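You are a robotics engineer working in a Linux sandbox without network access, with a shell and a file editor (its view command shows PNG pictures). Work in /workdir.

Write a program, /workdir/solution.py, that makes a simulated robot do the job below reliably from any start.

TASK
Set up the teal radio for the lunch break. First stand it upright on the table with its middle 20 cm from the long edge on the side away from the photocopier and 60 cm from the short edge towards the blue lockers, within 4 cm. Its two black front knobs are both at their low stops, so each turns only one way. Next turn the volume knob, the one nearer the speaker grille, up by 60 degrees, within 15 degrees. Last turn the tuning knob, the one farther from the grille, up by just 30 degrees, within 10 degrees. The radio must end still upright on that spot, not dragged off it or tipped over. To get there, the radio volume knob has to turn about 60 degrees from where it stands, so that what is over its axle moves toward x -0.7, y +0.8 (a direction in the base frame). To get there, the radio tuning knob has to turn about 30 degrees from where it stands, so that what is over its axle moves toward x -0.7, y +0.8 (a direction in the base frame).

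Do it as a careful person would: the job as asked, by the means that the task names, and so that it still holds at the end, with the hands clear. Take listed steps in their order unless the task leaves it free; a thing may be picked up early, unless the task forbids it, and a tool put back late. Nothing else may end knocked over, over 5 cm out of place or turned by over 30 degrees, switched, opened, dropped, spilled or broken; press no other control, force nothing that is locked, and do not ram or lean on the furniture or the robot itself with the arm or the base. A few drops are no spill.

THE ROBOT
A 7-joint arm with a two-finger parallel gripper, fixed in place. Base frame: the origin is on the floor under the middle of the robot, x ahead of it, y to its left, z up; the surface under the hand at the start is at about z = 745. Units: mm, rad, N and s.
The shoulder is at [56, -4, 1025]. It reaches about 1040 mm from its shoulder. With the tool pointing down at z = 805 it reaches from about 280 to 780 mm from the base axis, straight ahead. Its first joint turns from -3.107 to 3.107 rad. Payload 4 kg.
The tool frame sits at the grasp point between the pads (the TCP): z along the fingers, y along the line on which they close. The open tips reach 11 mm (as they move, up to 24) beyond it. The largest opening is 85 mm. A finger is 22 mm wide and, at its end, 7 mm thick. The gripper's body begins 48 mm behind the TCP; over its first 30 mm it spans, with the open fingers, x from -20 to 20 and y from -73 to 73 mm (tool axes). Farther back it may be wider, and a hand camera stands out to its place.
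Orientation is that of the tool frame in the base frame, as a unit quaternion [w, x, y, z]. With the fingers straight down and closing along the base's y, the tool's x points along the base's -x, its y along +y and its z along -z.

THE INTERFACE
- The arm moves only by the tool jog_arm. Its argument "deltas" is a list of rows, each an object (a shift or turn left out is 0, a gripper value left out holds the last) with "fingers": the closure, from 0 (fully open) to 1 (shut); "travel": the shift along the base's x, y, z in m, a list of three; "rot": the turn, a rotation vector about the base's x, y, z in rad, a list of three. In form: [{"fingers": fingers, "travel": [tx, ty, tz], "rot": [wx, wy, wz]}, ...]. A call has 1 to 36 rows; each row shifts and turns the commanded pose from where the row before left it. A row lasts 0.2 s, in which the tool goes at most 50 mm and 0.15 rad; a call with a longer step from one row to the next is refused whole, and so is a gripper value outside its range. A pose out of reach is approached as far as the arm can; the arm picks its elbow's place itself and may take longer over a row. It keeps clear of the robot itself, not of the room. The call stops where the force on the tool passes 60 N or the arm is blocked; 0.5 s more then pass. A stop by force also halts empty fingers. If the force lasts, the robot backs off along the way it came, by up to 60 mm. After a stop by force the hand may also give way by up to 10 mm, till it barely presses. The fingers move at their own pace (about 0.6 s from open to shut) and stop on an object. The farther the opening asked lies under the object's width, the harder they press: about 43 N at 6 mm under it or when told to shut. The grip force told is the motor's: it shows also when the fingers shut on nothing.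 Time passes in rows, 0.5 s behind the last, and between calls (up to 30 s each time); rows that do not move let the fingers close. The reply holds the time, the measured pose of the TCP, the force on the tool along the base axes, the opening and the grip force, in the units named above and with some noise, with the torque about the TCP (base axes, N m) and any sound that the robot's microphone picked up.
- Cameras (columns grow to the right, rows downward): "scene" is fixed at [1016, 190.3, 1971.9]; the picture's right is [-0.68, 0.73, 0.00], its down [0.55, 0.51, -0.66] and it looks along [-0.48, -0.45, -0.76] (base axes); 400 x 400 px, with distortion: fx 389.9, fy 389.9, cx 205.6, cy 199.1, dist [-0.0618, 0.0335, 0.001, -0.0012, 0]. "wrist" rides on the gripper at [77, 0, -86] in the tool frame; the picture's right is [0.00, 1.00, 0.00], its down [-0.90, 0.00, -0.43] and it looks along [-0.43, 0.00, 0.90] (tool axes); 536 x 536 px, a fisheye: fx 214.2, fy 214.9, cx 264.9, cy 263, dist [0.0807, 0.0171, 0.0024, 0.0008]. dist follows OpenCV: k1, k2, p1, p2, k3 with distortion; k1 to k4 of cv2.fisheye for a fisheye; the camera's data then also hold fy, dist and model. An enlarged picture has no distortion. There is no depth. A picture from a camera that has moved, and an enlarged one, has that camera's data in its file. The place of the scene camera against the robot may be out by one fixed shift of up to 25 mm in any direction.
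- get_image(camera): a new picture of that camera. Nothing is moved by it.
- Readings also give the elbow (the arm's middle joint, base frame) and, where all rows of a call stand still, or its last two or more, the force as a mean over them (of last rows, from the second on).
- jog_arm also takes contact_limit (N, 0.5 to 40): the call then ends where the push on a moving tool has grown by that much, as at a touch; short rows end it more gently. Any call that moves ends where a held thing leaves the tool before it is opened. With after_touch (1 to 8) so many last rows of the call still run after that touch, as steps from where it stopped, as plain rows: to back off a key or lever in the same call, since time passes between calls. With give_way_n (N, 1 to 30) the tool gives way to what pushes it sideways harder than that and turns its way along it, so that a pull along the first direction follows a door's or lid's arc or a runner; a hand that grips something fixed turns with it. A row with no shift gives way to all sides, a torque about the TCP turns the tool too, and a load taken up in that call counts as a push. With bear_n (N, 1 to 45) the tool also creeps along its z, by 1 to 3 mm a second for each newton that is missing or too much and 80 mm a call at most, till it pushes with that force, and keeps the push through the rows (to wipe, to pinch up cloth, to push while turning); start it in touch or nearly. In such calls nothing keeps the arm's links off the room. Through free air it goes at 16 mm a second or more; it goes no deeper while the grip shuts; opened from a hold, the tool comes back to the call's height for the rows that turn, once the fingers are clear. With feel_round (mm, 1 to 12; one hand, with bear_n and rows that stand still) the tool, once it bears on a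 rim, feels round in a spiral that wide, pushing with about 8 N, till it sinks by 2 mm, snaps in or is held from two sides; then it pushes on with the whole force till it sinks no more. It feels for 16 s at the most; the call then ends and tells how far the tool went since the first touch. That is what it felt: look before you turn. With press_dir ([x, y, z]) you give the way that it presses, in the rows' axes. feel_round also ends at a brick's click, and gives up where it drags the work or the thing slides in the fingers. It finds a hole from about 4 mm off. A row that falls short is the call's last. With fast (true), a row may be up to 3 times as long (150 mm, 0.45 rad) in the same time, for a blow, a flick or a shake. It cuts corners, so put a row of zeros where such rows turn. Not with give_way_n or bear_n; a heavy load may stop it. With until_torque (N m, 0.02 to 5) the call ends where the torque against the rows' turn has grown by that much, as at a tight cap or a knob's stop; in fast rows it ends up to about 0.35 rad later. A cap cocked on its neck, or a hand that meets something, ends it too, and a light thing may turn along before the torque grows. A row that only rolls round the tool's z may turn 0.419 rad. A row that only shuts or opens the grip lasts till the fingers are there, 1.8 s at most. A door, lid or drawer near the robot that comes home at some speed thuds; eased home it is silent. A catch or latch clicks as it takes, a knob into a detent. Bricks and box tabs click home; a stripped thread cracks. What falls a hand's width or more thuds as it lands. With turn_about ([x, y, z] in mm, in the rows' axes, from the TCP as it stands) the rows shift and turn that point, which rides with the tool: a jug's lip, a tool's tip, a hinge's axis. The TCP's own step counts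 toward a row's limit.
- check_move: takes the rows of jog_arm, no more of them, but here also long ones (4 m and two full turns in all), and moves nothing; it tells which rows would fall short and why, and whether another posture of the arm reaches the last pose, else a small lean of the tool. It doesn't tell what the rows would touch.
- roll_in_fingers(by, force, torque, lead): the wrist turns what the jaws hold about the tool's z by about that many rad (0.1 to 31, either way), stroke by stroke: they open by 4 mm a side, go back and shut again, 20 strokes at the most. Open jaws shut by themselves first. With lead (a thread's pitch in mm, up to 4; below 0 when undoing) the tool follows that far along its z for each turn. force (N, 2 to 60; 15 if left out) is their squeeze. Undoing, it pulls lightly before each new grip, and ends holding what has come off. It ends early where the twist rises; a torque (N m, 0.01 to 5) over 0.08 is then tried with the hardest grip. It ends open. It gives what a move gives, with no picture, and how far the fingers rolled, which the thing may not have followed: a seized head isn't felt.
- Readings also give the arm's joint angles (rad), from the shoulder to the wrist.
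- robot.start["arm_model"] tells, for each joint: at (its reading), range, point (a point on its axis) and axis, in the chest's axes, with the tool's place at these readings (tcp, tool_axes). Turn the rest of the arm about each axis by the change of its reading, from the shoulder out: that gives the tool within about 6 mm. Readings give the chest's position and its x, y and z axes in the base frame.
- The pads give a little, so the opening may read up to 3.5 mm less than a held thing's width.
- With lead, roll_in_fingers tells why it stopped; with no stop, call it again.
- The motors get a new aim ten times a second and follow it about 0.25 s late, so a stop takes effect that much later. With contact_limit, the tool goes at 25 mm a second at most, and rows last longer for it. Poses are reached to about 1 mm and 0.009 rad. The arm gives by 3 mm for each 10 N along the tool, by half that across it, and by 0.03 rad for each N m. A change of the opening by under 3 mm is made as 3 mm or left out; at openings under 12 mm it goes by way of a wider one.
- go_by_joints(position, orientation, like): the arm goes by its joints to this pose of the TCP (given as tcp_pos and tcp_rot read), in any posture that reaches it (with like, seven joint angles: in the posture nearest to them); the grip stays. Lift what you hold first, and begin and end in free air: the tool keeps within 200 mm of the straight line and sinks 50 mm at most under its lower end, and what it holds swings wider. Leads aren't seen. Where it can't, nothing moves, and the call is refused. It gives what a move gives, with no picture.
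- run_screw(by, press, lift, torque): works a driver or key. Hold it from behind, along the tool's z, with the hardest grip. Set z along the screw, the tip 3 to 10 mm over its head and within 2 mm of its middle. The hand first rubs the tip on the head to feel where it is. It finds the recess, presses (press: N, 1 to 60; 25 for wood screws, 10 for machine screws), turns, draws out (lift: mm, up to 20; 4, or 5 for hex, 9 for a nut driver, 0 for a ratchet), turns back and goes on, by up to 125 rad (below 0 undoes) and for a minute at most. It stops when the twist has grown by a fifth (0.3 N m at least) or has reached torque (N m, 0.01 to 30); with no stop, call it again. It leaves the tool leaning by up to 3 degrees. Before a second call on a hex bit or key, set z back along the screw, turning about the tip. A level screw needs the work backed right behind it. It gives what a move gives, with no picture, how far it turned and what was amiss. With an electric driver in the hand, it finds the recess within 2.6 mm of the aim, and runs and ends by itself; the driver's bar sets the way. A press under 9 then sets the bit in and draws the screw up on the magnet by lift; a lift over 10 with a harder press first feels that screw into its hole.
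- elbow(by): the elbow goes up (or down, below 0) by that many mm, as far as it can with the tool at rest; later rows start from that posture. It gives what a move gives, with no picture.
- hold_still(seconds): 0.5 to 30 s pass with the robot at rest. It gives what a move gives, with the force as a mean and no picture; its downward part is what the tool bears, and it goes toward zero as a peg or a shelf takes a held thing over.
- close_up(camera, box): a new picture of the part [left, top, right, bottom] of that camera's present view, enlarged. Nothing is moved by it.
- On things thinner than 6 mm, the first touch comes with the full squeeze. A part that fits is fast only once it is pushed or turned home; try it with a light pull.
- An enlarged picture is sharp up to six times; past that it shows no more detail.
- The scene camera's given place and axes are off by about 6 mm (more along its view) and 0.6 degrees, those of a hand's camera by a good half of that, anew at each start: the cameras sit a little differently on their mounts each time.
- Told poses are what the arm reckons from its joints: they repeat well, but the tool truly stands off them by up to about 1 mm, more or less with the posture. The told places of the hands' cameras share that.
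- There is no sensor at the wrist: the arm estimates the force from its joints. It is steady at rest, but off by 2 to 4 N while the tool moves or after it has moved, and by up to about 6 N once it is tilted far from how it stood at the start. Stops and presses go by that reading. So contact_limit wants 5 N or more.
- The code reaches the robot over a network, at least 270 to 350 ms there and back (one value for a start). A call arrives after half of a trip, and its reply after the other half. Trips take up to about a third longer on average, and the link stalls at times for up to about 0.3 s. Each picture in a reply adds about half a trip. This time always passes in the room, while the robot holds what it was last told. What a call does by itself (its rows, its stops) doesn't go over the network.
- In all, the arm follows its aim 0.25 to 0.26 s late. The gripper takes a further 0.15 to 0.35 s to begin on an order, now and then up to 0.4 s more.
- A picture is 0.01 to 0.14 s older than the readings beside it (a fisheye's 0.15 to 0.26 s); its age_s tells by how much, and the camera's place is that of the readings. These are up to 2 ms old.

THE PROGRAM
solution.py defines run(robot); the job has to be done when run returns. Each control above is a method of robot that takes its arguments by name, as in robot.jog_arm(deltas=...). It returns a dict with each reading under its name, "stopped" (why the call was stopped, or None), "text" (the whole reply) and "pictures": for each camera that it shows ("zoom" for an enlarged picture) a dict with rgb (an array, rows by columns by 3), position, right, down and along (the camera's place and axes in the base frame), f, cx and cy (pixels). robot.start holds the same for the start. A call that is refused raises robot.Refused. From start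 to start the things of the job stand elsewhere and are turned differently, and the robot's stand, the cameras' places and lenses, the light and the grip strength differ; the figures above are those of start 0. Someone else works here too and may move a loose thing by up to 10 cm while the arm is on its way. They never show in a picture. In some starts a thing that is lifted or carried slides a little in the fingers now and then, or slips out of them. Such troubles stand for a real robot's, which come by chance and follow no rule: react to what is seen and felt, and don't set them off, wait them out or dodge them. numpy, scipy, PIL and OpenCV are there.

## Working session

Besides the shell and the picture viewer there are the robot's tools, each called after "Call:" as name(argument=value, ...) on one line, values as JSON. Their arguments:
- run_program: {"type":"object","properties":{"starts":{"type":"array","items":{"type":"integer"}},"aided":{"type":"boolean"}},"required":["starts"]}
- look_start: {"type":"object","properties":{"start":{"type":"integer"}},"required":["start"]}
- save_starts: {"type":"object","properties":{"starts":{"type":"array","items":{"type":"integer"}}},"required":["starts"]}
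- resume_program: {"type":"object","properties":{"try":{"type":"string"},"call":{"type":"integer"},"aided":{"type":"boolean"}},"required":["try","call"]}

Start 0 reads:
time_s: 0.0
tcp_pos: [380.2, -332.8, 999.5]
tcp_rot: [0.0, 0.0, 1.0, 0.0]
ft_force: [0.0, 0.0, 0.0]
wrist_torque: [0.0, 0.0, 0.0]
opening: 85.1
grasp_force: 0.1
joint angles: [-0.777, 0.401, 0.045, 1.503, -0.019, 1.239, -2.316]
elbow: [174.0, -118.9, 1412.0]
chest position: [-0.1, -0.1, 1024.7]
chest axes: [[1.0, -0.0002, 0.0], [0.0002, 1.0, 0.0], [0.0, 0.0, 1.0]]
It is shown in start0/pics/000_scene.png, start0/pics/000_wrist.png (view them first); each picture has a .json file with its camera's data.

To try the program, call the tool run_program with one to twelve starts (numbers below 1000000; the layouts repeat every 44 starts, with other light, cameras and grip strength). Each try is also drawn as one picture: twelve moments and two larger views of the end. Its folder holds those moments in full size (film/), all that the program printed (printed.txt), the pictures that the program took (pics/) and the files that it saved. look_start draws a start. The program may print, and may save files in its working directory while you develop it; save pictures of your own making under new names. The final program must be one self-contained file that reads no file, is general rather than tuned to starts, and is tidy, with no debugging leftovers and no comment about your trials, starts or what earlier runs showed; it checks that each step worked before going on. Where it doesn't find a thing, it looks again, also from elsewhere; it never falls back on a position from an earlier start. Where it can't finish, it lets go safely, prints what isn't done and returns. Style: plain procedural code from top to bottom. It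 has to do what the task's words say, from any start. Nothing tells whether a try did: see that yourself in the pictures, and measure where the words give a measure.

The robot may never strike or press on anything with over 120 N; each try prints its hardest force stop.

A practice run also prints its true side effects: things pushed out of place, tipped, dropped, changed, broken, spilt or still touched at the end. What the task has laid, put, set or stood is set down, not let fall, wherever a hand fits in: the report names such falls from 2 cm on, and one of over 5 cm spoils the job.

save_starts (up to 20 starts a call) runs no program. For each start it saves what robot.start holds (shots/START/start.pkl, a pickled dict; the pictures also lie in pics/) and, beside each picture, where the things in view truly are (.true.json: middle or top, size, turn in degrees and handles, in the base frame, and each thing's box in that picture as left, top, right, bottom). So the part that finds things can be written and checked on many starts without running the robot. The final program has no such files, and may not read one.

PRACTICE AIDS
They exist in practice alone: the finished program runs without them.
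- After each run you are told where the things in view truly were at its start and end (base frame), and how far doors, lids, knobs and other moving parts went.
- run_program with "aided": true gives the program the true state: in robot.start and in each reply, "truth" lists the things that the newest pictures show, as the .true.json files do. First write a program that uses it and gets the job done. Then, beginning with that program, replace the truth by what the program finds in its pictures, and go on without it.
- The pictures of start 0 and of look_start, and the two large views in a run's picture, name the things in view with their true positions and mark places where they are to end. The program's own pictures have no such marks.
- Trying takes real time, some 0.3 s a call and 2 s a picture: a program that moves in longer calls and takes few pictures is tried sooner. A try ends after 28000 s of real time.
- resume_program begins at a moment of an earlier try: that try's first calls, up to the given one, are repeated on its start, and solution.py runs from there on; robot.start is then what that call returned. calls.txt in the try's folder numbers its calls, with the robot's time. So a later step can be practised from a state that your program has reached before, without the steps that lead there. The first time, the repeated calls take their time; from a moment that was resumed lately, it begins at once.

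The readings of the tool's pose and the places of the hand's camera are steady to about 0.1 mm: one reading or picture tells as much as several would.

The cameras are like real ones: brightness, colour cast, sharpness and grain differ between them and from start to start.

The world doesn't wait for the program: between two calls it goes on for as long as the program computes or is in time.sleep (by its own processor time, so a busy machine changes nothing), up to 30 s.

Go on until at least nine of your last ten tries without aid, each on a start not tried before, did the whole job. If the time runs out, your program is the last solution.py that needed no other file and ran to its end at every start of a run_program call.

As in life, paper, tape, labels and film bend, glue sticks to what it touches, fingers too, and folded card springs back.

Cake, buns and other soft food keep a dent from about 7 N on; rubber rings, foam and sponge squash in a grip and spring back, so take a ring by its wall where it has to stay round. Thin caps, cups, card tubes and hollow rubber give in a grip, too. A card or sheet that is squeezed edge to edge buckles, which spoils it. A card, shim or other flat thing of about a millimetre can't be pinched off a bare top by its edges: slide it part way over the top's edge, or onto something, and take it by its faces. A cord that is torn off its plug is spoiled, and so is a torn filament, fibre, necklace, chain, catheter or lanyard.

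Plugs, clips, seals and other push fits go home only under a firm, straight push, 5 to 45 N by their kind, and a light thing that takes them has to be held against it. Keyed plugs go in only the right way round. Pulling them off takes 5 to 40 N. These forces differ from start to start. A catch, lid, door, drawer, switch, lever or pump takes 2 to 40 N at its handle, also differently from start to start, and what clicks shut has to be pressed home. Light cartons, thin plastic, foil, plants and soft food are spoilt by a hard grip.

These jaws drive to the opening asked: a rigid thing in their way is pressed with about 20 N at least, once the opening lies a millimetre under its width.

```bash
cd /workdir; ls -laR . | head -50; cat start0/pics/*.json; python3 -c "import numpy, scipy, cv2, PIL; print(numpy.__version__, scipy.__version__, cv2.__version__, PIL.__version__)"; nproc; free -g
```

```text
.:
total 16
drwxr-xr-x  4 agent agent 4096 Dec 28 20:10 .
drwxr-xr-x 22 root  root  4096 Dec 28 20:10 ..
drwxr-xr-x  2 agent agent 4096 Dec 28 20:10 pics
drwxr-xr-x  3 agent agent 4096 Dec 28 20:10 start0

./pics:
total 8
drwxr-xr-x 2 agent agent 4096 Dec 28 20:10 .
drwxr-xr-x 4 agent agent 4096 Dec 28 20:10 ..

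./start0:
total 12
drwxr-xr-x 3 agent agent 4096 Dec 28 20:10 .
drwxr-xr-x 4 agent agent 4096 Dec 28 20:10 ..
drwxr-xr-x 2 agent agent 4096 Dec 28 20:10 pics

./start0/pics:
total 680
drwxr-xr-x 2 agent agent   4096 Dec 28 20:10 .
drwxr-xr-x 3 agent agent   4096 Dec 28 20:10 ..
-rw-r--r-- 1 agent agent    273 Jan  1  1970 000_scene.json
-rw-r--r-- 1 agent agent 249908 Jan  1  1970 000_scene.png
-rw-r--r-- 1 agent agent    266 Jan  1  1970 000_wrist.json
-rw-r--r-- 1 agent agent 422219 Jan  1  1970 000_wrist.png
{"position": [1016.0, 190.3, 1971.9], "right": [-0.6797, 0.7335, 0.0], "down": [0.5538, 0.5132, -0.6557], "along": [-0.481, -0.4457, -0.755], "f": 389.9, "cx": 205.6, "cy": 199.1, "fy": 389.9, "dist": [-0.0618, 0.0335, 0.001, -0.0012, 0], "model": "radial", "age_s": 0.104}{"position": [302.9, -333.8, 1084.9], "right": [-0.0019, 1.0, 0.0013], "down": [0.9033, 0.0012, 0.429], "along": [0.429, 0.002, -0.9033], "f": 214.2, "cx": 264.9, "cy": 263.0, "fy": 214.9, "dist": [0.0807, 0.0171, 0.0024, 0.0008], "model": "fisheye", "age_s": 0.204}2.3.5 1.16.1 4.12.0 12.3.0
2
               total        used        free      shared  buff/cache   available
Mem:               3           0           3           0           0           3
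Swap:              0           0           0
```

View /workdir/start0/pics/000_scene.png

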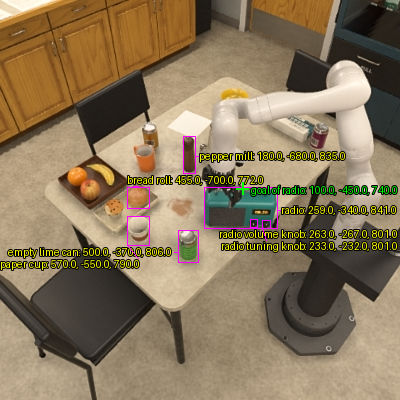

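View /workdir/start0/pics/000_wrist.png

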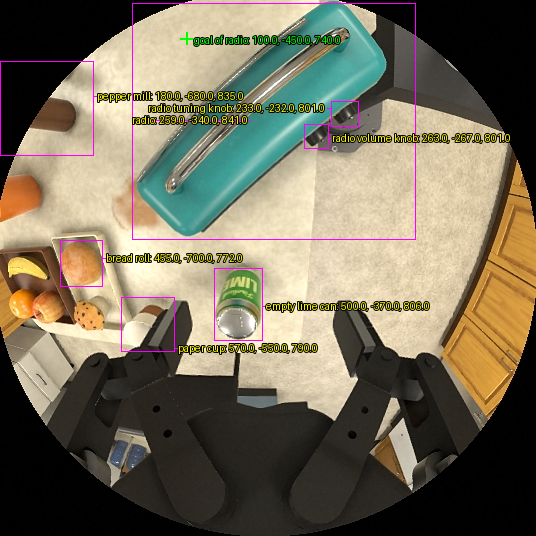

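Call:
save_starts(starts=[0,1,2,3,4,5,6,7,8,9,10,11,12,13,14,15,16,17,18,19])

```text
shots/0: start.pkl, pics/000_scene.true.json, pics/000_wrist.true.json
shots/1: start.pkl, pics/000_scene.true.json, pics/000_wrist.true.json
shots/2: start.pkl, pics/000_scene.true.json, pics/000_wrist.true.json
shots/3: start.pkl, pics/000_scene.true.json, pics/000_wrist.true.json
shots/4: start.pkl, pics/000_scene.true.json, pics/000_wrist.true.json
shots/5: start.pkl, pics/000_scene.true.json, pics/000_wrist.true.json
shots/6: start.pkl, pics/000_scene.true.json, pics/000_wrist.true.json
shots/7: start.pkl, pics/000_scene.true.json, pics/000_wrist.true.json
shots/8: start.pkl, pics/000_scene.true.json, pics/000_wrist.true.json
shots/9: start.pkl, pics/000_scene.true.json, pics/000_wrist.true.json
shots/10: start.pkl, pics/000_scene.true.json, pics/000_wrist.true.json
shots/11: start.pkl, pics/000_scene.true.json, pics/000_wrist.true.json
shots/12: start.pkl, pics/000_scene.true.json, pics/000_wrist.true.json
shots/13: start.pkl, pics/000_scene.true.json, pics/000_wrist.true.json
shots/14: start.pkl, pics/000_scene.true.json, pics/000_wrist.true.json
shots/15: start.pkl, pics/000_scene.true.json, pics/000_wrist.true.json
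shots/16: start.pkl, pics/000_scene.true.json, pics/000_wrist.true.json
shots/17: start.pkl, pics/000_scene.true.json, pics/000_wrist.true.json
shots/18: start.pkl, pics/000_scene.true.json, pics/000_wrist.true.json
shots/19: start.pkl, pics/000_scene.true.json, pics/000_wrist.true.json
```

Call:
look_start(start=1)

```text
time_s: 0.0
tcp_pos: [-31.4, -454.6, 1055.0]
tcp_rot: [0.0, 0.0, 1.0, 0.0]
ft_force: [0.0, 0.0, 0.0]
wrist_torque: [0.0, 0.0, 0.0]
opening: 85.1
grasp_force: 0.1
joint angles: [-1.543, 0.379, 0.346, 1.374, -0.127, 1.412, -1.255]
elbow: [58.8, -158.0, 1415.1]
chest position: [-0.1, -0.2, 1024.7]
chest axes: [[1.0, 0.0, 0.0], [0.0, 1.0, 0.0], [0.0, 0.0, 1.0]]
pictures: runs/002_start1/pics/000_scene.png, runs/002_start1/pics/000_wrist.png
```

Call:
save_starts(starts=[20,21,22,23,24,25,26,27,28,29,30,31,32,33,34,35,36,37,38,39])

```text
shots/20: start.pkl, pics/000_scene.true.json, pics/000_wrist.true.json
shots/21: start.pkl, pics/000_scene.true.json, pics/000_wrist.true.json
shots/22: start.pkl, pics/000_scene.true.json, pics/000_wrist.true.json
shots/23: start.pkl, pics/000_scene.true.json, pics/000_wrist.true.json
shots/24: start.pkl, pics/000_scene.true.json, pics/000_wrist.true.json
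shots/25: start.pkl, pics/000_scene.true.json, pics/000_wrist.true.json
shots/26: start.pkl, pics/000_scene.true.json, pics/000_wrist.true.json
shots/27: start.pkl, pics/000_scene.true.json, pics/000_wrist.true.json
shots/28: start.pkl, pics/000_scene.true.json, pics/000_wrist.true.json
shots/29: start.pkl, pics/000_scene.true.json, pics/000_wrist.true.json
shots/30: start.pkl, pics/000_scene.true.json, pics/000_wrist.true.json
shots/31: start.pkl, pics/000_scene.true.json, pics/000_wrist.true.json
shots/32: start.pkl, pics/000_scene.true.json, pics/000_wrist.true.json
shots/33: start.pkl, pics/000_scene.true.json, pics/000_wrist.true.json
shots/34: start.pkl, pics/000_scene.true.json, pics/000_wrist.true.json
shots/35: start.pkl, pics/000_scene.true.json, pics/000_wrist.true.json
shots/36: start.pkl, pics/000_scene.true.json, pics/000_wrist.true.json
shots/37: start.pkl, pics/000_scene.true.json, pics/000_wrist.true.json
shots/38: start.pkl, pics/000_scene.true.json, pics/000_wrist.true.json
shots/39: start.pkl, pics/000_scene.true.json, pics/000_wrist.true.json
```

```bash
cd /workdir; cat shots/0/pics/*.true.json; ls -R shots/0; python3 -c "
import pickle
d=pickle.load(open('shots/0/start.pkl','rb'))
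for k,v in d.items():
    if k!='pictures': print(k,':',v)
for k,v in d['pictures'].items():
    print(k,{a:(b if a!='rgb' else b.shape) for a,b in v.items()})
"
```

```text
{"time_s": 0.0, "things": [{"name": "radio", "centre": [259.0, -340.0, 841.0], "size": [260.0, 86.0, 192.0], "yaw": 131.0, "tilt": 0, "foot_top_z": [745.0, 937.0], "handles": [[259.0, -340.0, 929.0]], "box": [204, 187, 277, 228]}, {"name": "lunch table", "top": [100.0, -650.0, 745.0], "size": [720.0, 1100.0], "yaw": -90.0}, {"name": "radio volume knob", "centre": [263.0, -267.0, 801.0], "handles": [[264.0, -266.0, 801.0]], "moves": "turns", "axis": [-0.75, -0.66, 0.0], "pivot": [257.0, -273.0, 801.0], "now": 0.0, "shut_open": [0.0, 270.0], "box": [250, 219, 257, 227]}, {"name": "radio tuning knob", "centre": [233.0, -232.0, 801.0], "handles": [[234.0, -231.0, 801.0]], "moves": "turns", "axis": [-0.75, -0.66, 0.0], "pivot": [226.0, -237.0, 801.0], "now": 0.0, "shut_open": [0.0, 270.0], "box": [262, 220, 270, 228]}, {"name": "empty lime can", "centre": [500.0, -370.0, 806.0], "size": [66.0, 66.0, 122.0], "yaw": -90.0, "tilt": 0, "foot_top_z": [745.0, 867.0], "box": [178, 230, 198, 262]}, {"name": "paper cup", "centre": [570.0, -550.0, 790.0], "size": [79.0, 75.0, 90.0], "yaw": -90.0, "tilt": 0, "foot_top_z": [745.0, 835.0], "box": [127, 216, 149, 245]}, {"name": "bread roll", "centre": [455.0, -700.0, 772.0], "corners": [[499.0, -688.0, 766.0], [444.0, -658.0, 761.0], [411.0, -713.0, 765.0], [466.0, -743.0, 767.0]], "top_z": 803.0, "box": [127, 187, 149, 208]}, {"name": "pepper mill", "centre": [180.0, -680.0, 835.0], "size": [56.0, 56.0, 180.0], "yaw": -90.0, "tilt": 0, "foot_top_z": [745.0, 925.0], "box": [183, 136, 195, 173]}]}{"time_s": 0.0, "things": [{"name": "radio", "centre": [259.0, -340.0, 841.0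], "size": [260.0, 86.0, 192.0], "yaw": 131.0, "tilt": 0, "foot_top_z": [745.0, 937.0], "handles": [[259.0, -340.0, 929.0]], "box": [132, 3, 415, 239]}, {"name": "lunch table", "top": [100.0, -650.0, 745.0], "size": [720.0, 1100.0], "yaw": -90.0}, {"name": "radio volume knob", "centre": [263.0, -267.0, 801.0], "handles": [[264.0, -266.0, 801.0]], "moves": "turns", "axis": [-0.75, -0.66, 0.0], "pivot": [257.0, -273.0, 801.0], "now": 0.0, "shut_open": [0.0, 270.0], "box": [304, 124, 328, 148]}, {"name": "radio tuning knob", "centre": [233.0, -232.0, 801.0], "handles": [[234.0, -231.0, 801.0]], "moves": "turns", "axis": [-0.75, -0.66, 0.0], "pivot": [226.0, -237.0, 801.0], "now": 0.0, "shut_open": [0.0, 270.0], "box": [331, 101, 358, 126]}, {"name": "empty lime can", "centre": [500.0, -370.0, 806.0], "size": [66.0, 66.0, 122.0], "yaw": -90.0, "tilt": 0, "foot_top_z": [745.0, 867.0], "box": [214, 268, 262, 340]}, {"name": "paper cup", "centre": [570.0, -550.0, 790.0], "size": [79.0, 75.0, 90.0], "yaw": -90.0, "tilt": 0, "foot_top_z": [745.0, 835.0], "box": [121, 297, 174, 351]}, {"name": "bread roll", "centre": [455.0, -700.0, 772.0], "corners": [[499.0, -688.0, 766.0], [444.0, -658.0, 761.0], [411.0, -713.0, 765.0], [466.0, -743.0, 767.0]], "top_z": 803.0, "box": [60, 240, 102, 286]}, {"name": "pepper mill", "centre": [180.0, -680.0, 835.0], "size": [56.0, 56.0, 180.0], "yaw": -90.0, "tilt": 0, "foot_top_z": [745.0, 925.0], "box": [0, 61, 93, 155]}]}shots/0:
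pics
start.pkl

shots/0/pics:
000_scene.json
000_scene.png
000_scene.true.json
000_wrist.json
000_wrist.png
000_wrist.true.json
stopped : None
text : time_s: 0.0
tcp_pos: [380.2, -332.8, 999.5]
tcp_rot: [0.0, 0.0, 1.0, 0.0]
ft_force: [0.0, 0.0, 0.0]
wrist_torque: [0.0, 0.0, 0.0]
opening: 85.1
grasp_force: 0.1
joint angles: [-0.777, 0.401, 0.045, 1.503, -0.019, 1.239, -2.316]
elbow: [174.0, -118.9, 1412.0]
chest position: [-0.1, -0.1, 1024.7]
chest axes: [[1.0, -0.0002, 0.0], [0.0002, 1.0, 0.0], [0.0, 0.0, 1.0]]
time_s : 0.0
tcp_pos : [380.2, -332.8, 999.5]
tcp_rot : [0.0, 0.0, 1.0, 0.0]
ft_force : [0.0, 0.0, 0.0]
wrist_torque : [0.0, 0.0, 0.0]
opening : 85.1
grasp_force : 0.1
joint angles : [-0.777, 0.401, 0.045, 1.503, -0.019, 1.239, -2.316]
elbow : [174.0, -118.9, 1412.0]
chest position : [-0.1, -0.1, 1024.7]
chest axes : [[1.0, -0.0002, 0.0], [0.0002, 1.0, 0.0], [0.0, 0.0, 1.0]]
arm_model : {'at': [-0.7772, 0.40195, 0.04503, 1.50203, -0.01902, 1.23866, -2.31588], 'range': [[-3.05433, 3.05433], [-2.19911, 2.19911], [-3.05433, 3.05433], [0.03491, 2.53073], [-3.05433, 3.05433], [-2.04204, 2.04204], [-3.05433, 3.05433]], 'point': [[60.0, 0.0, -128.4], [56.2, -3.8, 0.0], [110.4, -66.1, 193.6], [173.8, -119.4, 387.1], [312.1, -259.8, 318.9], [380.2, -333.2, 284.3], [380.3, -332.9, 116.9]], 'axis': [[0.0, 0.0, 1.0], [0.7013, 0.7129, 0.0], [-0.2789, 0.2743, -0.9203], [0.7301, 0.6831, -0.0176], [-0.6415, 0.6941, 0.3267], [0.7344, 0.6787, 0.0003], [0.0002, -0.0006, 1.0]], 'slides': [False, False, False, False, False, False, False], 'tcp': [380.3, -332.8, -25.2], 'tool_axes': [[-1.0, -0.001, 0.0002], [-0.001, 1.0, 0.0006], [-0.0002, 0.0006, -1.0]]}
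scene {'position': array([1016. ,  190.3, 1971.9]), 'right': array([-0.6797,  0.7335,  0.    ]), 'down': array([ 0.5538,  0.5132, -0.6557]), 'along': array([-0.481 , -0.4457, -0.755 ]), 'f': 389.9, 'cx': 205.6, 'cy': 199.1, 'fy': 389.9, 'dist': array([-0.0618,  0.0335,  0.001 , -0.0012,  0.    ]), 'model': 'radial', 'age_s': 0.104, 'rgb': (400, 400, 3)}
wrist {'position': array([ 302.9, -333.8, 1084.9]), 'right': array([-0.0019,  1.    ,  0.0013]), 'down': array([0.9033, 0.0012, 0.429 ]), 'along': array([ 0.429 ,  0.002 , -0.9033]), 'f': 214.2, 'cx': 264.9, 'cy': 263.0, 'fy': 214.9, 'dist': array([0.0807, 0.0171, 0.0024, 0.0008]), 'model': 'fisheye', 'age_s': 0.204, 'rgb': (536, 536, 3)}
```

View /workdir/runs/002_start1/pics/000_scene.png

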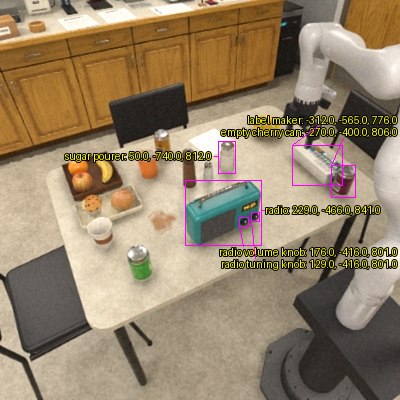

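View /workdir/runs/002_start1/pics/000_wrist.png

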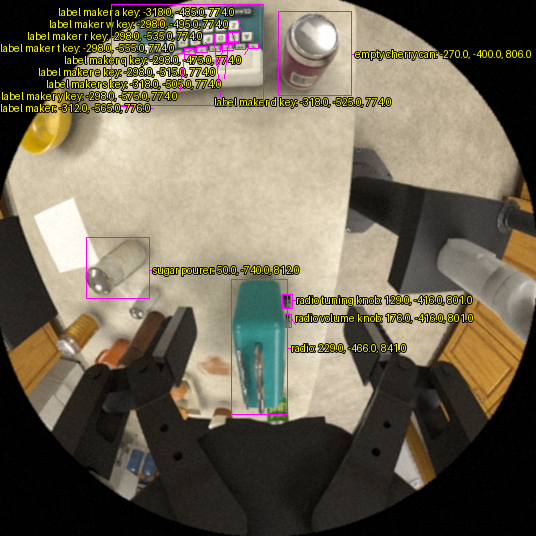

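Call:
save_starts(starts=[40,41,42,43,44,45,46,47,48,49,50,51,52,53,54,55,56,57,58,59])

```text
shots/40: start.pkl, pics/000_scene.true.json, pics/000_wrist.true.json
shots/41: start.pkl, pics/000_scene.true.json, pics/000_wrist.true.json
shots/42: start.pkl, pics/000_scene.true.json, pics/000_wrist.true.json
shots/43: start.pkl, pics/000_scene.true.json, pics/000_wrist.true.json
shots/44: start.pkl, pics/000_scene.true.json, pics/000_wrist.true.json
shots/45: start.pkl, pics/000_scene.true.json, pics/000_wrist.true.json
shots/46: start.pkl, pics/000_scene.true.json, pics/000_wrist.true.json
shots/47: start.pkl, pics/000_scene.true.json, pics/000_wrist.true.json
shots/48: start.pkl, pics/000_scene.true.json, pics/000_wrist.true.json
shots/49: start.pkl, pics/000_scene.true.json, pics/000_wrist.true.json
shots/50: start.pkl, pics/000_scene.true.json, pics/000_wrist.true.json
shots/51: start.pkl, pics/000_scene.true.json, pics/000_wrist.true.json
shots/52: start.pkl, pics/000_scene.true.json, pics/000_wrist.true.json
shots/53: start.pkl, pics/000_scene.true.json, pics/000_wrist.true.json
shots/54: start.pkl, pics/000_scene.true.json, pics/000_wrist.true.json
shots/55: start.pkl, pics/000_scene.true.json, pics/000_wrist.true.json
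shots/56: start.pkl, pics/000_scene.true.json, pics/000_wrist.true.json
shots/57: start.pkl, pics/000_scene.true.json, pics/000_wrist.true.json
shots/58: start.pkl, pics/000_scene.true.json, pics/000_wrist.true.json
shots/59: start.pkl, pics/000_scene.true.json, pics/000_wrist.true.json
```

```bash
cd /workdir; cat > tab.py <<'E'
import pickle,json,numpy as np,os
for s in range(60):
    if not os.path.exists(f'shots/{s}'): continue
    d=pickle.load(open(f'shots/{s}/start.pkl','rb'))
    T={}
    for c in ('scene','wrist'):
        for t in json.load(open(f'shots/{s}/pics/000_{c}.true.json'))['things']: T[t['name']]=t
    r=T.get('radio'); tb=T.get('lunch table'); k=T.get('radio volume knob')
    print(s,'tcp',d['tcp_pos'],'rot',d['tcp_rot'],'radio',r and (r['centre'],r['yaw'],r['tilt'],r['size']),'tab',tb and (tb['top'],tb['size'],tb['yaw']),'ax',k and k['axis'],'cam',d['pictures']['scene']['position'],d['pictures']['scene']['f'])
E
python3 tab.py
```

```text
0 tcp [380.2, -332.8, 999.5] rot [0.0, 0.0, 1.0, 0.0] radio ([259.0, -340.0, 841.0], 131.0, 0, [260.0, 86.0, 192.0]) tab ([100.0, -650.0, 745.0], [720.0, 1100.0], -90.0) ax [-0.75, -0.66, 0.0] cam [1016.   190.3 1971.9] 389.9
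1 tcp [-31.4, -454.6, 1055.0] rot [0.0, 0.0, 1.0, 0.0] radio ([229.0, -466.0, 841.0], -179.0, 0, [260.0, 86.0, 192.0]) tab ([150.0, -700.0, 745.0], [720.0, 1100.0], -90.0) ax [0.02, -1.0, 0.0] cam [ 652.2  181.2 1689.9] 337.2
2 tcp [532.9, -106.3, 1012.7] rot [0.0, 0.0, 1.0, 0.0] radio ([341.0, -405.0, 841.0], 14.0, 0, [260.0, 86.0, 192.0]) tab None ax [-0.24, 0.97, 0.0] cam [  166.5 -1300.   1799.1] 310.0
3 tcp [18.9, -459.1, 1028.1] rot [0.001, 0.001, 1.0, 0.001] radio ([373.0, -391.0, 841.0], -126.0, 0, [260.0, 86.0, 192.0]) tab ([200.0, -650.0, 745.0], [720.0, 1100.0], -90.0) ax [0.81, -0.59, 0.0] cam [-787.5 -329.2 1456.5] 407.0
4 tcp [249.3, -443.7, 994.0] rot [0.0, 0.0, 1.0, 0.0] radio ([274.0, -530.0, 841.0], 176.0, 0, [260.0, 86.0, 192.0]) tab None ax [-0.07, -1.0, 0.0] cam [1004.9    3.9 1533.1] 296.1
5 tcp [190.5, -418.5, 1053.3] rot [-0.001, 0.0, 1.0, 0.0] radio ([157.0, -371.0, 841.0], 74.0, 0, [260.0, 86.0, 192.0]) tab ([100.0, -650.0, 745.0], [720.0, 1100.0], -90.0) ax [-0.96, 0.28, 0.0] cam [1088.7 -439.8 1497.2] 287.6
6 tcp [327.9, -322.2, 1056.7] rot [0.0, 0.0, 1.0, 0.0] radio ([203.0, -489.0, 841.0], -62.0, 0, [260.0, 86.0, 192.0]) tab ([150.0, -650.0, 745.0], [720.0, 1100.0], -90.0) ax [0.88, 0.47, 0.0] cam [-694.6 -463.8 1663.3] 400.0
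7 tcp [461.4, -211.0, 1041.3] rot [0.0, 0.0, 1.0, 0.0] radio ([242.0, -476.0, 841.0], 178.0, 0, [260.0, 86.0, 192.0]) tab None ax [-0.04, -1.0, 0.0] cam [ 620.5  630.8 1777.6] 398.9
8 tcp [504.0, -312.4, 979.4] rot [0.001, 0.001, 1.0, 0.0] radio ([206.0, -400.0, 841.0], 13.0, 0, [260.0, 86.0, 192.0]) tab ([150.0, -700.0, 745.0], [720.0, 1100.0], -90.0) ax [-0.22, 0.98, 0.0] cam [ 890.7 -630.8 1792.4] 352.1
9 tcp [340.9, -270.2, 1032.6] rot [-0.001, 0.0, 1.0, 0.001] radio ([215.0, -475.0, 841.0], 50.0, 0, [260.0, 86.0, 192.0]) tab None ax [-0.77, 0.64, 0.0] cam [  117.7 -1379.3  1774.8] 310.8
10 tcp [457.6, -44.2, 1027.9] rot [0.0, 0.0, 1.0, -0.001] radio ([316.0, -383.0, 841.0], 114.0, 0, [260.0, 86.0, 192.0]) tab ([200.0, -650.0, 745.0], [720.0, 1100.0], -90.0) ax [-0.91, -0.41, 0.0] cam [1227.  -349.  2028.5] 390.0
11 tcp [366.7, -361.7, 994.2] rot [0.0, 0.0, 1.0, 0.0] radio ([365.0, -412.0, 841.0], -109.0, 0, [260.0, 86.0, 192.0]) tab ([150.0, -650.0, 745.0], [720.0, 1100.0], -90.0) ax [0.94, -0.33, 0.0] cam [-640.8 -691.6 1735.5] 458.4
12 tcp [2.3, -443.2, 979.2] rot [0.0, 0.0, 1.0, -0.001] radio ([288.0, -331.0, 841.0], -141.0, 0, [260.0, 86.0, 192.0]) tab ([200.0, -650.0, 745.0], [720.0, 1100.0], -90.0) ax [0.63, -0.78, 0.0] cam [-1483.6  -620.   1861.1] 507.4
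13 tcp [-10.9, -376.3, 1058.2] rot [0.0, 0.001, 1.0, 0.0] radio ([302.0, -353.0, 841.0], -132.0, 0, [260.0, 86.0, 192.0]) tab ([150.0, -650.0, 745.0], [720.0, 1100.0], -90.0) ax [0.74, -0.67, 0.0] cam [-653.6 -286.4 1732.9] 398.5
14 tcp [474.6, -218.2, 1001.8] rot [0.001, -0.001, 1.0, 0.0] radio ([241.0, -392.0, 841.0], 147.0, 0, [260.0, 86.0, 192.0]) tab None ax [-0.55, -0.84, 0.0] cam [1170.7  797.7 1898.1] 495.2
15 tcp [387.6, -375.2, 987.2] rot [0.0, -0.001, 1.0, 0.0] radio ([363.0, -491.0, 841.0], -120.0, 0, [260.0, 86.0, 192.0]) tab ([150.0, -700.0, 745.0], [720.0, 1100.0], -90.0) ax [0.87, -0.49, 0.0] cam [-584.3 -716.2 1788.8] 452.5
16 tcp [398.7, -291.8, 978.3] rot [0.0, 0.0, 1.0, 0.0] radio ([342.0, -375.0, 841.0], -40.0, 0, [260.0, 86.0, 192.0]) tab ([150.0, -600.0, 745.0], [720.0, 1100.0], -90.0) ax [0.65, 0.76, 0.0] cam [-831.4 -548.9 1503.1] 444.9
17 tcp [229.0, -413.9, 1072.7] rot [0.0, 0.0, 1.0, 0.0] radio ([275.0, -336.0, 841.0], -26.0, 0, [260.0, 86.0, 192.0]) tab ([100.0, -650.0, 745.0], [720.0, 1100.0], -90.0) ax [0.44, 0.9, 0.0] cam [-893.8 -728.1 1471.6] 507.4
18 tcp [437.7, -325.0, 987.8] rot [0.0, 0.0, 1.0, 0.001] radio ([304.0, -629.0, 841.0], -97.0, 0, [260.0, 86.0, 192.0]) tab ([100.0, -650.0, 745.0], [720.0, 1100.0], -90.0) ax [0.99, -0.13, 0.0] cam [ -453.2 -1206.9  1691.3] 372.7
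19 tcp [465.5, -279.8, 1010.2] rot [0.001, 0.001, 1.0, 0.0] radio ([355.0, -398.0, 841.0], -50.0, 0, [260.0, 86.0, 192.0]) tab ([150.0, -650.0, 745.0], [720.0, 1100.0], -90.0) ax [0.76, 0.65, 0.0] cam [ -676.8 -1545.   1693.2] 354.5
20 tcp [159.5, -421.5, 995.6] rot [0.0, 0.0, 1.0, 0.0] radio ([195.0, -583.0, 841.0], 180.0, 0, [260.0, 86.0, 192.0]) tab None ax [-0.01, -1.0, 0.0] cam [ 737.3  183.5 1503.2] 295.1
21 tcp [281.1, -355.3, 1065.2] rot [0.001, 0.001, 1.0, -0.001] radio ([344.0, -339.0, 841.0], -165.0, 0, [260.0, 86.0, 192.0]) tab ([150.0, -650.0, 745.0], [720.0, 1100.0], -90.0) ax [0.26, -0.97, 0.0] cam [ 360.4  455.4 1602.1] 345.5
22 tcp [-174.4, -425.9, 988.3] rot [0.001, 0.0, 1.0, -0.001] radio ([277.0, -477.0, 841.0], -92.0, 0, [260.0, 86.0, 192.0]) tab ([150.0, -650.0, 745.0], [720.0, 1100.0], -90.0) ax [1.0, -0.03, 0.0] cam [ -520.7 -1152.4  1639.6] 454.3
23 tcp [66.0, -455.0, 1038.1] rot [0.0, 0.0, 1.0, 0.0] radio ([316.0, -476.0, 841.0], 114.0, 0, [260.0, 86.0, 192.0]) tab ([200.0, -650.0, 745.0], [720.0, 1100.0], -90.0) ax [-0.92, -0.4, 0.0] cam [ 729.   -14.3 1775.6] 303.3
24 tcp [385.9, -244.2, 1074.9] rot [0.001, 0.001, 1.0, 0.0] radio ([283.0, -498.0, 841.0], -170.0, 0, [260.0, 86.0, 192.0]) tab None ax [0.17, -0.99, 0.0] cam [ 575.4  564.1 1796.2] 389.6
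25 tcp [274.7, -363.8, 1023.7] rot [0.0, 0.0, 1.0, 0.0] radio ([259.0, -435.0, 841.0], 89.0, 0, [260.0, 86.0, 192.0]) tab ([150.0, -650.0, 745.0], [720.0, 1100.0], -90.0) ax [-1.0, 0.01, 0.0] cam [1257.3 -597.2 1919.5] 450.5
26 tcp [332.6, -333.2, 1063.5] rot [0.0, 0.0, 1.0, 0.0] radio ([358.0, -473.0, 841.0], -164.0, 0, [260.0, 86.0, 192.0]) tab ([200.0, -650.0, 745.0], [720.0, 1100.0], -90.0) ax [0.27, -0.96, 0.0] cam [ 657.3  332.9 1487.6] 350.5
27 tcp [472.7, -268.2, 1050.0] rot [0.0, -0.001, 1.0, -0.001] radio ([295.0, -494.0, 841.0], -47.0, 0, [260.0, 86.0, 192.0]) tab ([100.0, -650.0, 745.0], [720.0, 1100.0], -90.0) ax [0.73, 0.68, 0.0] cam [  560.8 -1736.5  1734. ] 507.4
28 tcp [478.3, -258.1, 1075.2] rot [0.0, 0.0, 1.0, 0.0] radio ([353.0, -560.0, 841.0], -102.0, 0, [260.0, 86.0, 192.0]) tab ([150.0, -600.0, 745.0], [720.0, 1100.0], -90.0) ax [0.98, -0.2, 0.0] cam [ 215.6  620.2 1455. ] 177.1
29 tcp [-82.4, -452.7, 990.3] rot [0.0, 0.001, 1.0, -0.001] radio ([279.0, -339.0, 841.0], -146.0, 0, [260.0, 86.0, 192.0]) tab ([150.0, -650.0, 745.0], [720.0, 1100.0], -90.0) ax [0.55, -0.83, 0.0] cam [-1385.9  -371.7  2089. ] 507.4
30 tcp [445.0, -176.5, 1041.7] rot [0.0, 0.0, 1.0, 0.0] radio ([373.0, -520.0, 841.0], -24.0, 0, [260.0, 86.0, 192.0]) tab ([150.0, -650.0, 745.0], [720.0, 1100.0], -90.0) ax [0.41, 0.91, 0.0] cam [ -353.7 -1269.1  1672.4] 382.9
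31 tcp [125.8, -442.0, 1061.2] rot [0.001, -0.001, 1.0, -0.001] radio ([438.0, -430.0, 841.0], -87.0, 0, [260.0, 86.0, 192.0]) tab ([150.0, -650.0, 745.0], [720.0, 1100.0], -90.0) ax [1.0, 0.05, 0.0] cam [ -152.1 -1368.   1682.2] 281.9
32 tcp [512.3, -180.7, 974.7] rot [0.0, 0.001, 1.0, 0.0] radio ([183.0, -407.0, 841.0], 52.0, 0, [260.0, 86.0, 192.0]) tab None ax [-0.79, 0.62, 0.0] cam [  271.6 -1438.   1700.9] 352.3
33 tcp [322.3, -327.8, 1050.7] rot [0.0, 0.0, 1.0, 0.0] radio ([200.0, -405.0, 841.0], -65.0, 0, [260.0, 86.0, 192.0]) tab ([150.0, -650.0, 745.0], [720.0, 1100.0], -90.0) ax [0.9, 0.43, 0.0] cam [-607.8 -607.4 1763.3] 449.1
34 tcp [0.6, -460.0, 1048.2] rot [-0.001, 0.0, 1.0, 0.0] radio ([349.0, -448.0, 841.0], -145.0, 0, [260.0, 86.0, 192.0]) tab ([200.0, -700.0, 745.0], [720.0, 1100.0], -90.0) ax [0.58, -0.82, 0.0] cam [-1058.   -458.2  1752.2] 507.4
35 tcp [62.8, -455.2, 1018.6] rot [-0.001, 0.001, 1.0, 0.0] radio ([338.0, -529.0, 841.0], 93.0, 0, [260.0, 86.0, 192.0]) tab ([100.0, -700.0, 745.0], [720.0, 1100.0], -90.0) ax [-1.0, -0.05, 0.0] cam [ 778.2 -809.1 1817.2] 314.1
36 tcp [149.4, -393.8, 1062.8] rot [0.0, 0.001, 1.0, 0.0] radio ([373.0, -411.0, 841.0], 140.0, 0, [260.0, 86.0, 192.0]) tab ([150.0, -650.0, 745.0], [720.0, 1100.0], -90.0) ax [-0.64, -0.77, 0.0] cam [ 976.9   -4.1 1574.5] 292.1
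37 tcp [366.2, -278.4, 1045.4] rot [0.001, 0.0, 1.0, -0.001] radio ([167.0, -294.0, 841.0], 19.0, 0, [260.0, 86.0, 192.0]) tab ([100.0, -600.0, 745.0], [720.0, 1100.0], -90.0) ax [-0.32, 0.95, 0.0] cam [  -40.  -1177.1  1845.3] 296.8
38 tcp [458.0, -44.2, 1072.8] rot [0.001, 0.001, 1.0, 0.0] radio ([383.0, -512.0, 841.0], 162.0, 0, [260.0, 86.0, 192.0]) tab ([200.0, -650.0, 745.0], [720.0, 1100.0], -90.0) ax [-0.31, -0.95, 0.0] cam [1364.2 -102.3 1801. ] 375.3
39 tcp [420.1, -238.1, 1081.7] rot [0.0, 0.001, 1.0, 0.0] radio ([320.0, -365.0, 841.0], -104.0, 0, [260.0, 86.0, 192.0]) tab ([150.0, -650.0, 745.0], [720.0, 1100.0], -90.0) ax [0.97, -0.24, 0.0] cam [-589.3 -298.4 1745.7] 357.1
40 tcp [105.3, -361.1, 1079.7] rot [0.0, 0.0, 1.0, 0.0] radio ([290.0, -282.0, 841.0], -29.0, 0, [260.0, 86.0, 192.0]) tab ([100.0, -600.0, 745.0], [720.0, 1100.0], -90.0) ax [0.49, 0.87, 0.0] cam [ -585.9 -1162.3  1573.5] 466.8
41 tcp [244.0, -354.7, 1011.2] rot [0.0, 0.0, 1.0, 0.0] radio ([369.0, -577.0, 841.0], 98.0, 0, [260.0, 86.0, 192.0]) tab ([150.0, -600.0, 745.0], [720.0, 1100.0], -90.0) ax [-0.99, -0.14, 0.0] cam [  568.7 -1326.2  1617.5] 351.2
42 tcp [213.1, -407.6, 1018.5] rot [0.0, 0.0, 1.0, 0.0] radio ([396.0, -456.0, 841.0], 6.0, 0, [260.0, 86.0, 192.0]) tab ([200.0, -650.0, 745.0], [720.0, 1100.0], -90.0) ax [-0.11, 0.99, 0.0] cam [ -247.9 -1332.3  1646.6] 278.5
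43 tcp [124.8, -442.1, 1057.9] rot [0.0, 0.0, 1.0, 0.001] radio ([216.0, -518.0, 841.0], -111.0, 0, [260.0, 86.0, 192.0]) tab ([150.0, -700.0, 745.0], [720.0, 1100.0], -90.0) ax [0.94, -0.35, 0.0] cam [-667.1 -161.  2051.9] 507.4
44 tcp [270.4, -371.6, 1066.9] rot [0.0, 0.0, 1.0, 0.0] radio ([259.0, -340.0, 841.0], 131.0, 0, [260.0, 86.0, 192.0]) tab ([100.0, -650.0, 745.0], [720.0, 1100.0], -90.0) ax [-0.75, -0.66, 0.0] cam [ 921.4 -538.4 1792.1] 314.7
45 tcp [316.7, -333.2, 1064.3] rot [0.0, 0.0, 1.0, -0.001] radio ([229.0, -466.0, 841.0], -179.0, 0, [260.0, 86.0, 192.0]) tab ([150.0, -700.0, 745.0], [720.0, 1100.0], -90.0) ax [0.02, -1.0, 0.0] cam [ 760.1  149.2 1640.7] 310.7
46 tcp [471.5, -85.3, 1039.6] rot [-0.001, 0.0, 1.0, 0.0] radio ([341.0, -405.0, 841.0], 14.0, 0, [260.0, 86.0, 192.0]) tab None ax [-0.24, 0.97, 0.0] cam [-558.5 -962.  1690.4] 461.2
47 tcp [67.4, -453.5, 1005.4] rot [-0.001, 0.0, 1.0, 0.0] radio ([373.0, -391.0, 841.0], -126.0, 0, [260.0, 86.0, 192.0]) tab ([200.0, -650.0, 745.0], [720.0, 1100.0], -90.0) ax [0.81, -0.59, 0.0] cam [-908.5 -674.8 1920.7] 507.4
48 tcp [399.8, -282.1, 1031.2] rot [0.0, 0.0, 1.0, 0.0] radio ([274.0, -530.0, 841.0], 176.0, 0, [260.0, 86.0, 192.0]) tab None ax [-0.07, -1.0, 0.0] cam [ 680.8  130.4 1721.4] 342.1
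49 tcp [144.1, -436.5, 1065.1] rot [0.0, 0.0, 1.0, 0.0] radio ([157.0, -371.0, 841.0], 74.0, 0, [260.0, 86.0, 192.0]) tab ([100.0, -650.0, 745.0], [720.0, 1100.0], -90.0) ax [-0.96, 0.28, 0.0] cam [ 965.4  -42.  2031.4] 393.5
50 tcp [275.4, -368.1, 1051.0] rot [0.0, 0.0, 1.0, 0.0] radio ([202.0, -489.0, 841.0], -62.0, 0, [260.0, 86.0, 192.0]) tab ([150.0, -650.0, 745.0], [720.0, 1100.0], -90.0) ax [0.88, 0.47, 0.0] cam [-835.1 -262.8 1977.6] 507.4
51 tcp [295.2, -352.6, 1021.0] rot [0.001, 0.0, 1.0, 0.0] radio ([242.0, -476.0, 841.0], 178.0, 0, [260.0, 86.0, 192.0]) tab ([200.0, -650.0, 745.0], [720.0, 1100.0], -90.0) ax [-0.04, -1.0, 0.0] cam [ 680.2  366.3 2029.6] 392.3
52 tcp [89.5, -411.9, 1023.3] rot [0.0, 0.0, 1.0, 0.001] radio ([206.0, -400.0, 841.0], 13.0, 0, [260.0, 86.0, 192.0]) tab ([150.0, -700.0, 745.0], [720.0, 1100.0], -90.0) ax [-0.22, 0.98, 0.0] cam [1126.5 -542.2 1512.4] 302.1
53 tcp [-57.3, -426.5, 1073.0] rot [0.0, 0.0, 1.0, 0.0] radio ([215.0, -475.0, 841.0], 50.0, 0, [260.0, 86.0, 192.0]) tab ([150.0, -700.0, 745.0], [720.0, 1100.0], -90.0) ax [-0.77, 0.64, 0.0] cam [  764.2 -1388.7  1505.1] 335.1
54 tcp [520.1, -158.3, 975.2] rot [0.001, 0.0, 1.0, 0.0] radio ([316.0, -383.0, 841.0], 114.0, 0, [260.0, 86.0, 192.0]) tab None ax [-0.91, -0.41, 0.0] cam [  925.9 -1166.8  1581.4] 319.8
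55 tcp [-90.1, -365.3, 1042.3] rot [0.0, 0.001, 1.0, 0.0] radio ([365.0, -412.0, 841.0], -109.0, 0, [260.0, 86.0, 192.0]) tab ([150.0, -650.0, 745.0], [720.0, 1100.0], -90.0) ax [0.94, -0.33, 0.0] cam [-656.  -915.6 2127.2] 447.5
56 tcp [-49.9, -449.5, 1034.8] rot [0.0, 0.0, 1.0, 0.001] radio ([288.0, -331.0, 841.0], -141.0, 0, [260.0, 86.0, 192.0]) tab ([200.0, -650.0, 745.0], [720.0, 1100.0], -90.0) ax [0.63, -0.78, 0.0] cam [-740.1 -216.6 2093.4] 507.4
57 tcp [244.7, -389.4, 992.5] rot [0.001, 0.001, 1.0, 0.0] radio ([302.0, -353.0, 841.0], -132.0, 0, [260.0, 86.0, 192.0]) tab ([150.0, -650.0, 745.0], [720.0, 1100.0], -90.0) ax [0.74, -0.67, 0.0] cam [-1074.1  -718.7  1798.7] 507.4
58 tcp [-56.6, -456.4, 996.4] rot [0.0, 0.0, 1.0, 0.0] radio ([241.0, -392.0, 841.0], 147.0, 0, [260.0, 86.0, 192.0]) tab ([100.0, -700.0, 745.0], [720.0, 1100.0], -90.0) ax [-0.55, -0.84, 0.0] cam [ 787.5   62.9 1726. ] 298.6
59 tcp [-111.2, -359.7, 1073.3] rot [0.0, -0.002, 1.0, -0.002] radio ([363.0, -491.0, 841.0], -119.0, 0, [260.0, 86.0, 192.0]) tab ([150.0, -700.0, 745.0], [720.0, 1100.0], -90.0) ax [0.87, -0.49, 0.0] cam [-1274.5  -334.5  2129.3] 507.4
```

```bash
cd /workdir; cat > mont.py <<'E'
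import pickle,sys,numpy as np
from PIL import Image,ImageDraw
def mont(starts,cam,out,cols=4,size=400):
    rows=(len(starts)+cols-1)//cols
    M=Image.new('RGB',(cols*size,rows*size))
    for i,s in enumerate(starts):
        d=pickle.load(open(f'shots/{s}/start.pkl','rb'))
        im=Image.fromarray(d['pictures'][cam]['rgb']).resize((size,size))
        ImageDraw.Draw(im).text((3,3),str(s),fill=(255,0,0))
        M.paste(im,((i%cols)*size,(i//cols)*size))
    M.save(out)
mont(range(2,14),'scene','m1.png')
mont(range(14,26),'scene','m2.png')
mont(range(2,14),'wrist','m3.png')
E
python3 mont.py; python3 - <<'E'
import json,os,collections
A=collections.defaultdict(list)
for s in range(60):
    T={}
    for c in ('scene','wrist'):
        for t in json.load(open(f'/workdir/shots/{s}/pics/000_{c}.true.json'))['things']: T[t['name']]=t
    tb=T.get('lunch table')
    if not tb: continue
    for n,t in T.items():
        if 'key' in n or 'radio' in n or n=='lunch table': continue
        if 'centre' in t:
            A[n].append((round(t['centre'][0]-tb['top'][0]),round(t['centre'][1]-tb['top'][1]),t.get('size') and tuple(t['size'])))
for n,v in A.items(): print(n,collections.Counter(v).most_common(6))
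E
```

```text
empty lime can [((400, 280, (66.0, 66.0, 122.0)), 29)]
paper cup [((470, 100, (79.0, 75.0, 90.0)), 11)]
bread roll [((355, -50, None), 5)]
pepper mill [((80, -30, (56.0, 56.0, 180.0)), 26)]
empty cherry can [((-420, 300, (66.0, 66.0, 122.0)), 16)]
sugar pourer [((-100, -40, (68.0, 68.0, 135.0)), 21)]
label maker [((-463, 135, (210.0, 135.0, 61.0)), 9), ((-462, 135, (210.0, 135.0, 61.0)), 2)]
salt shaker [((0, -20, (42.0, 42.0, 88.0)), 23)]
muffin [((465, -55, (75.0, 75.0, 75.0)), 1)]
bread tray [((410, -50, (130.0, 230.0, 25.0)), 1)]
```

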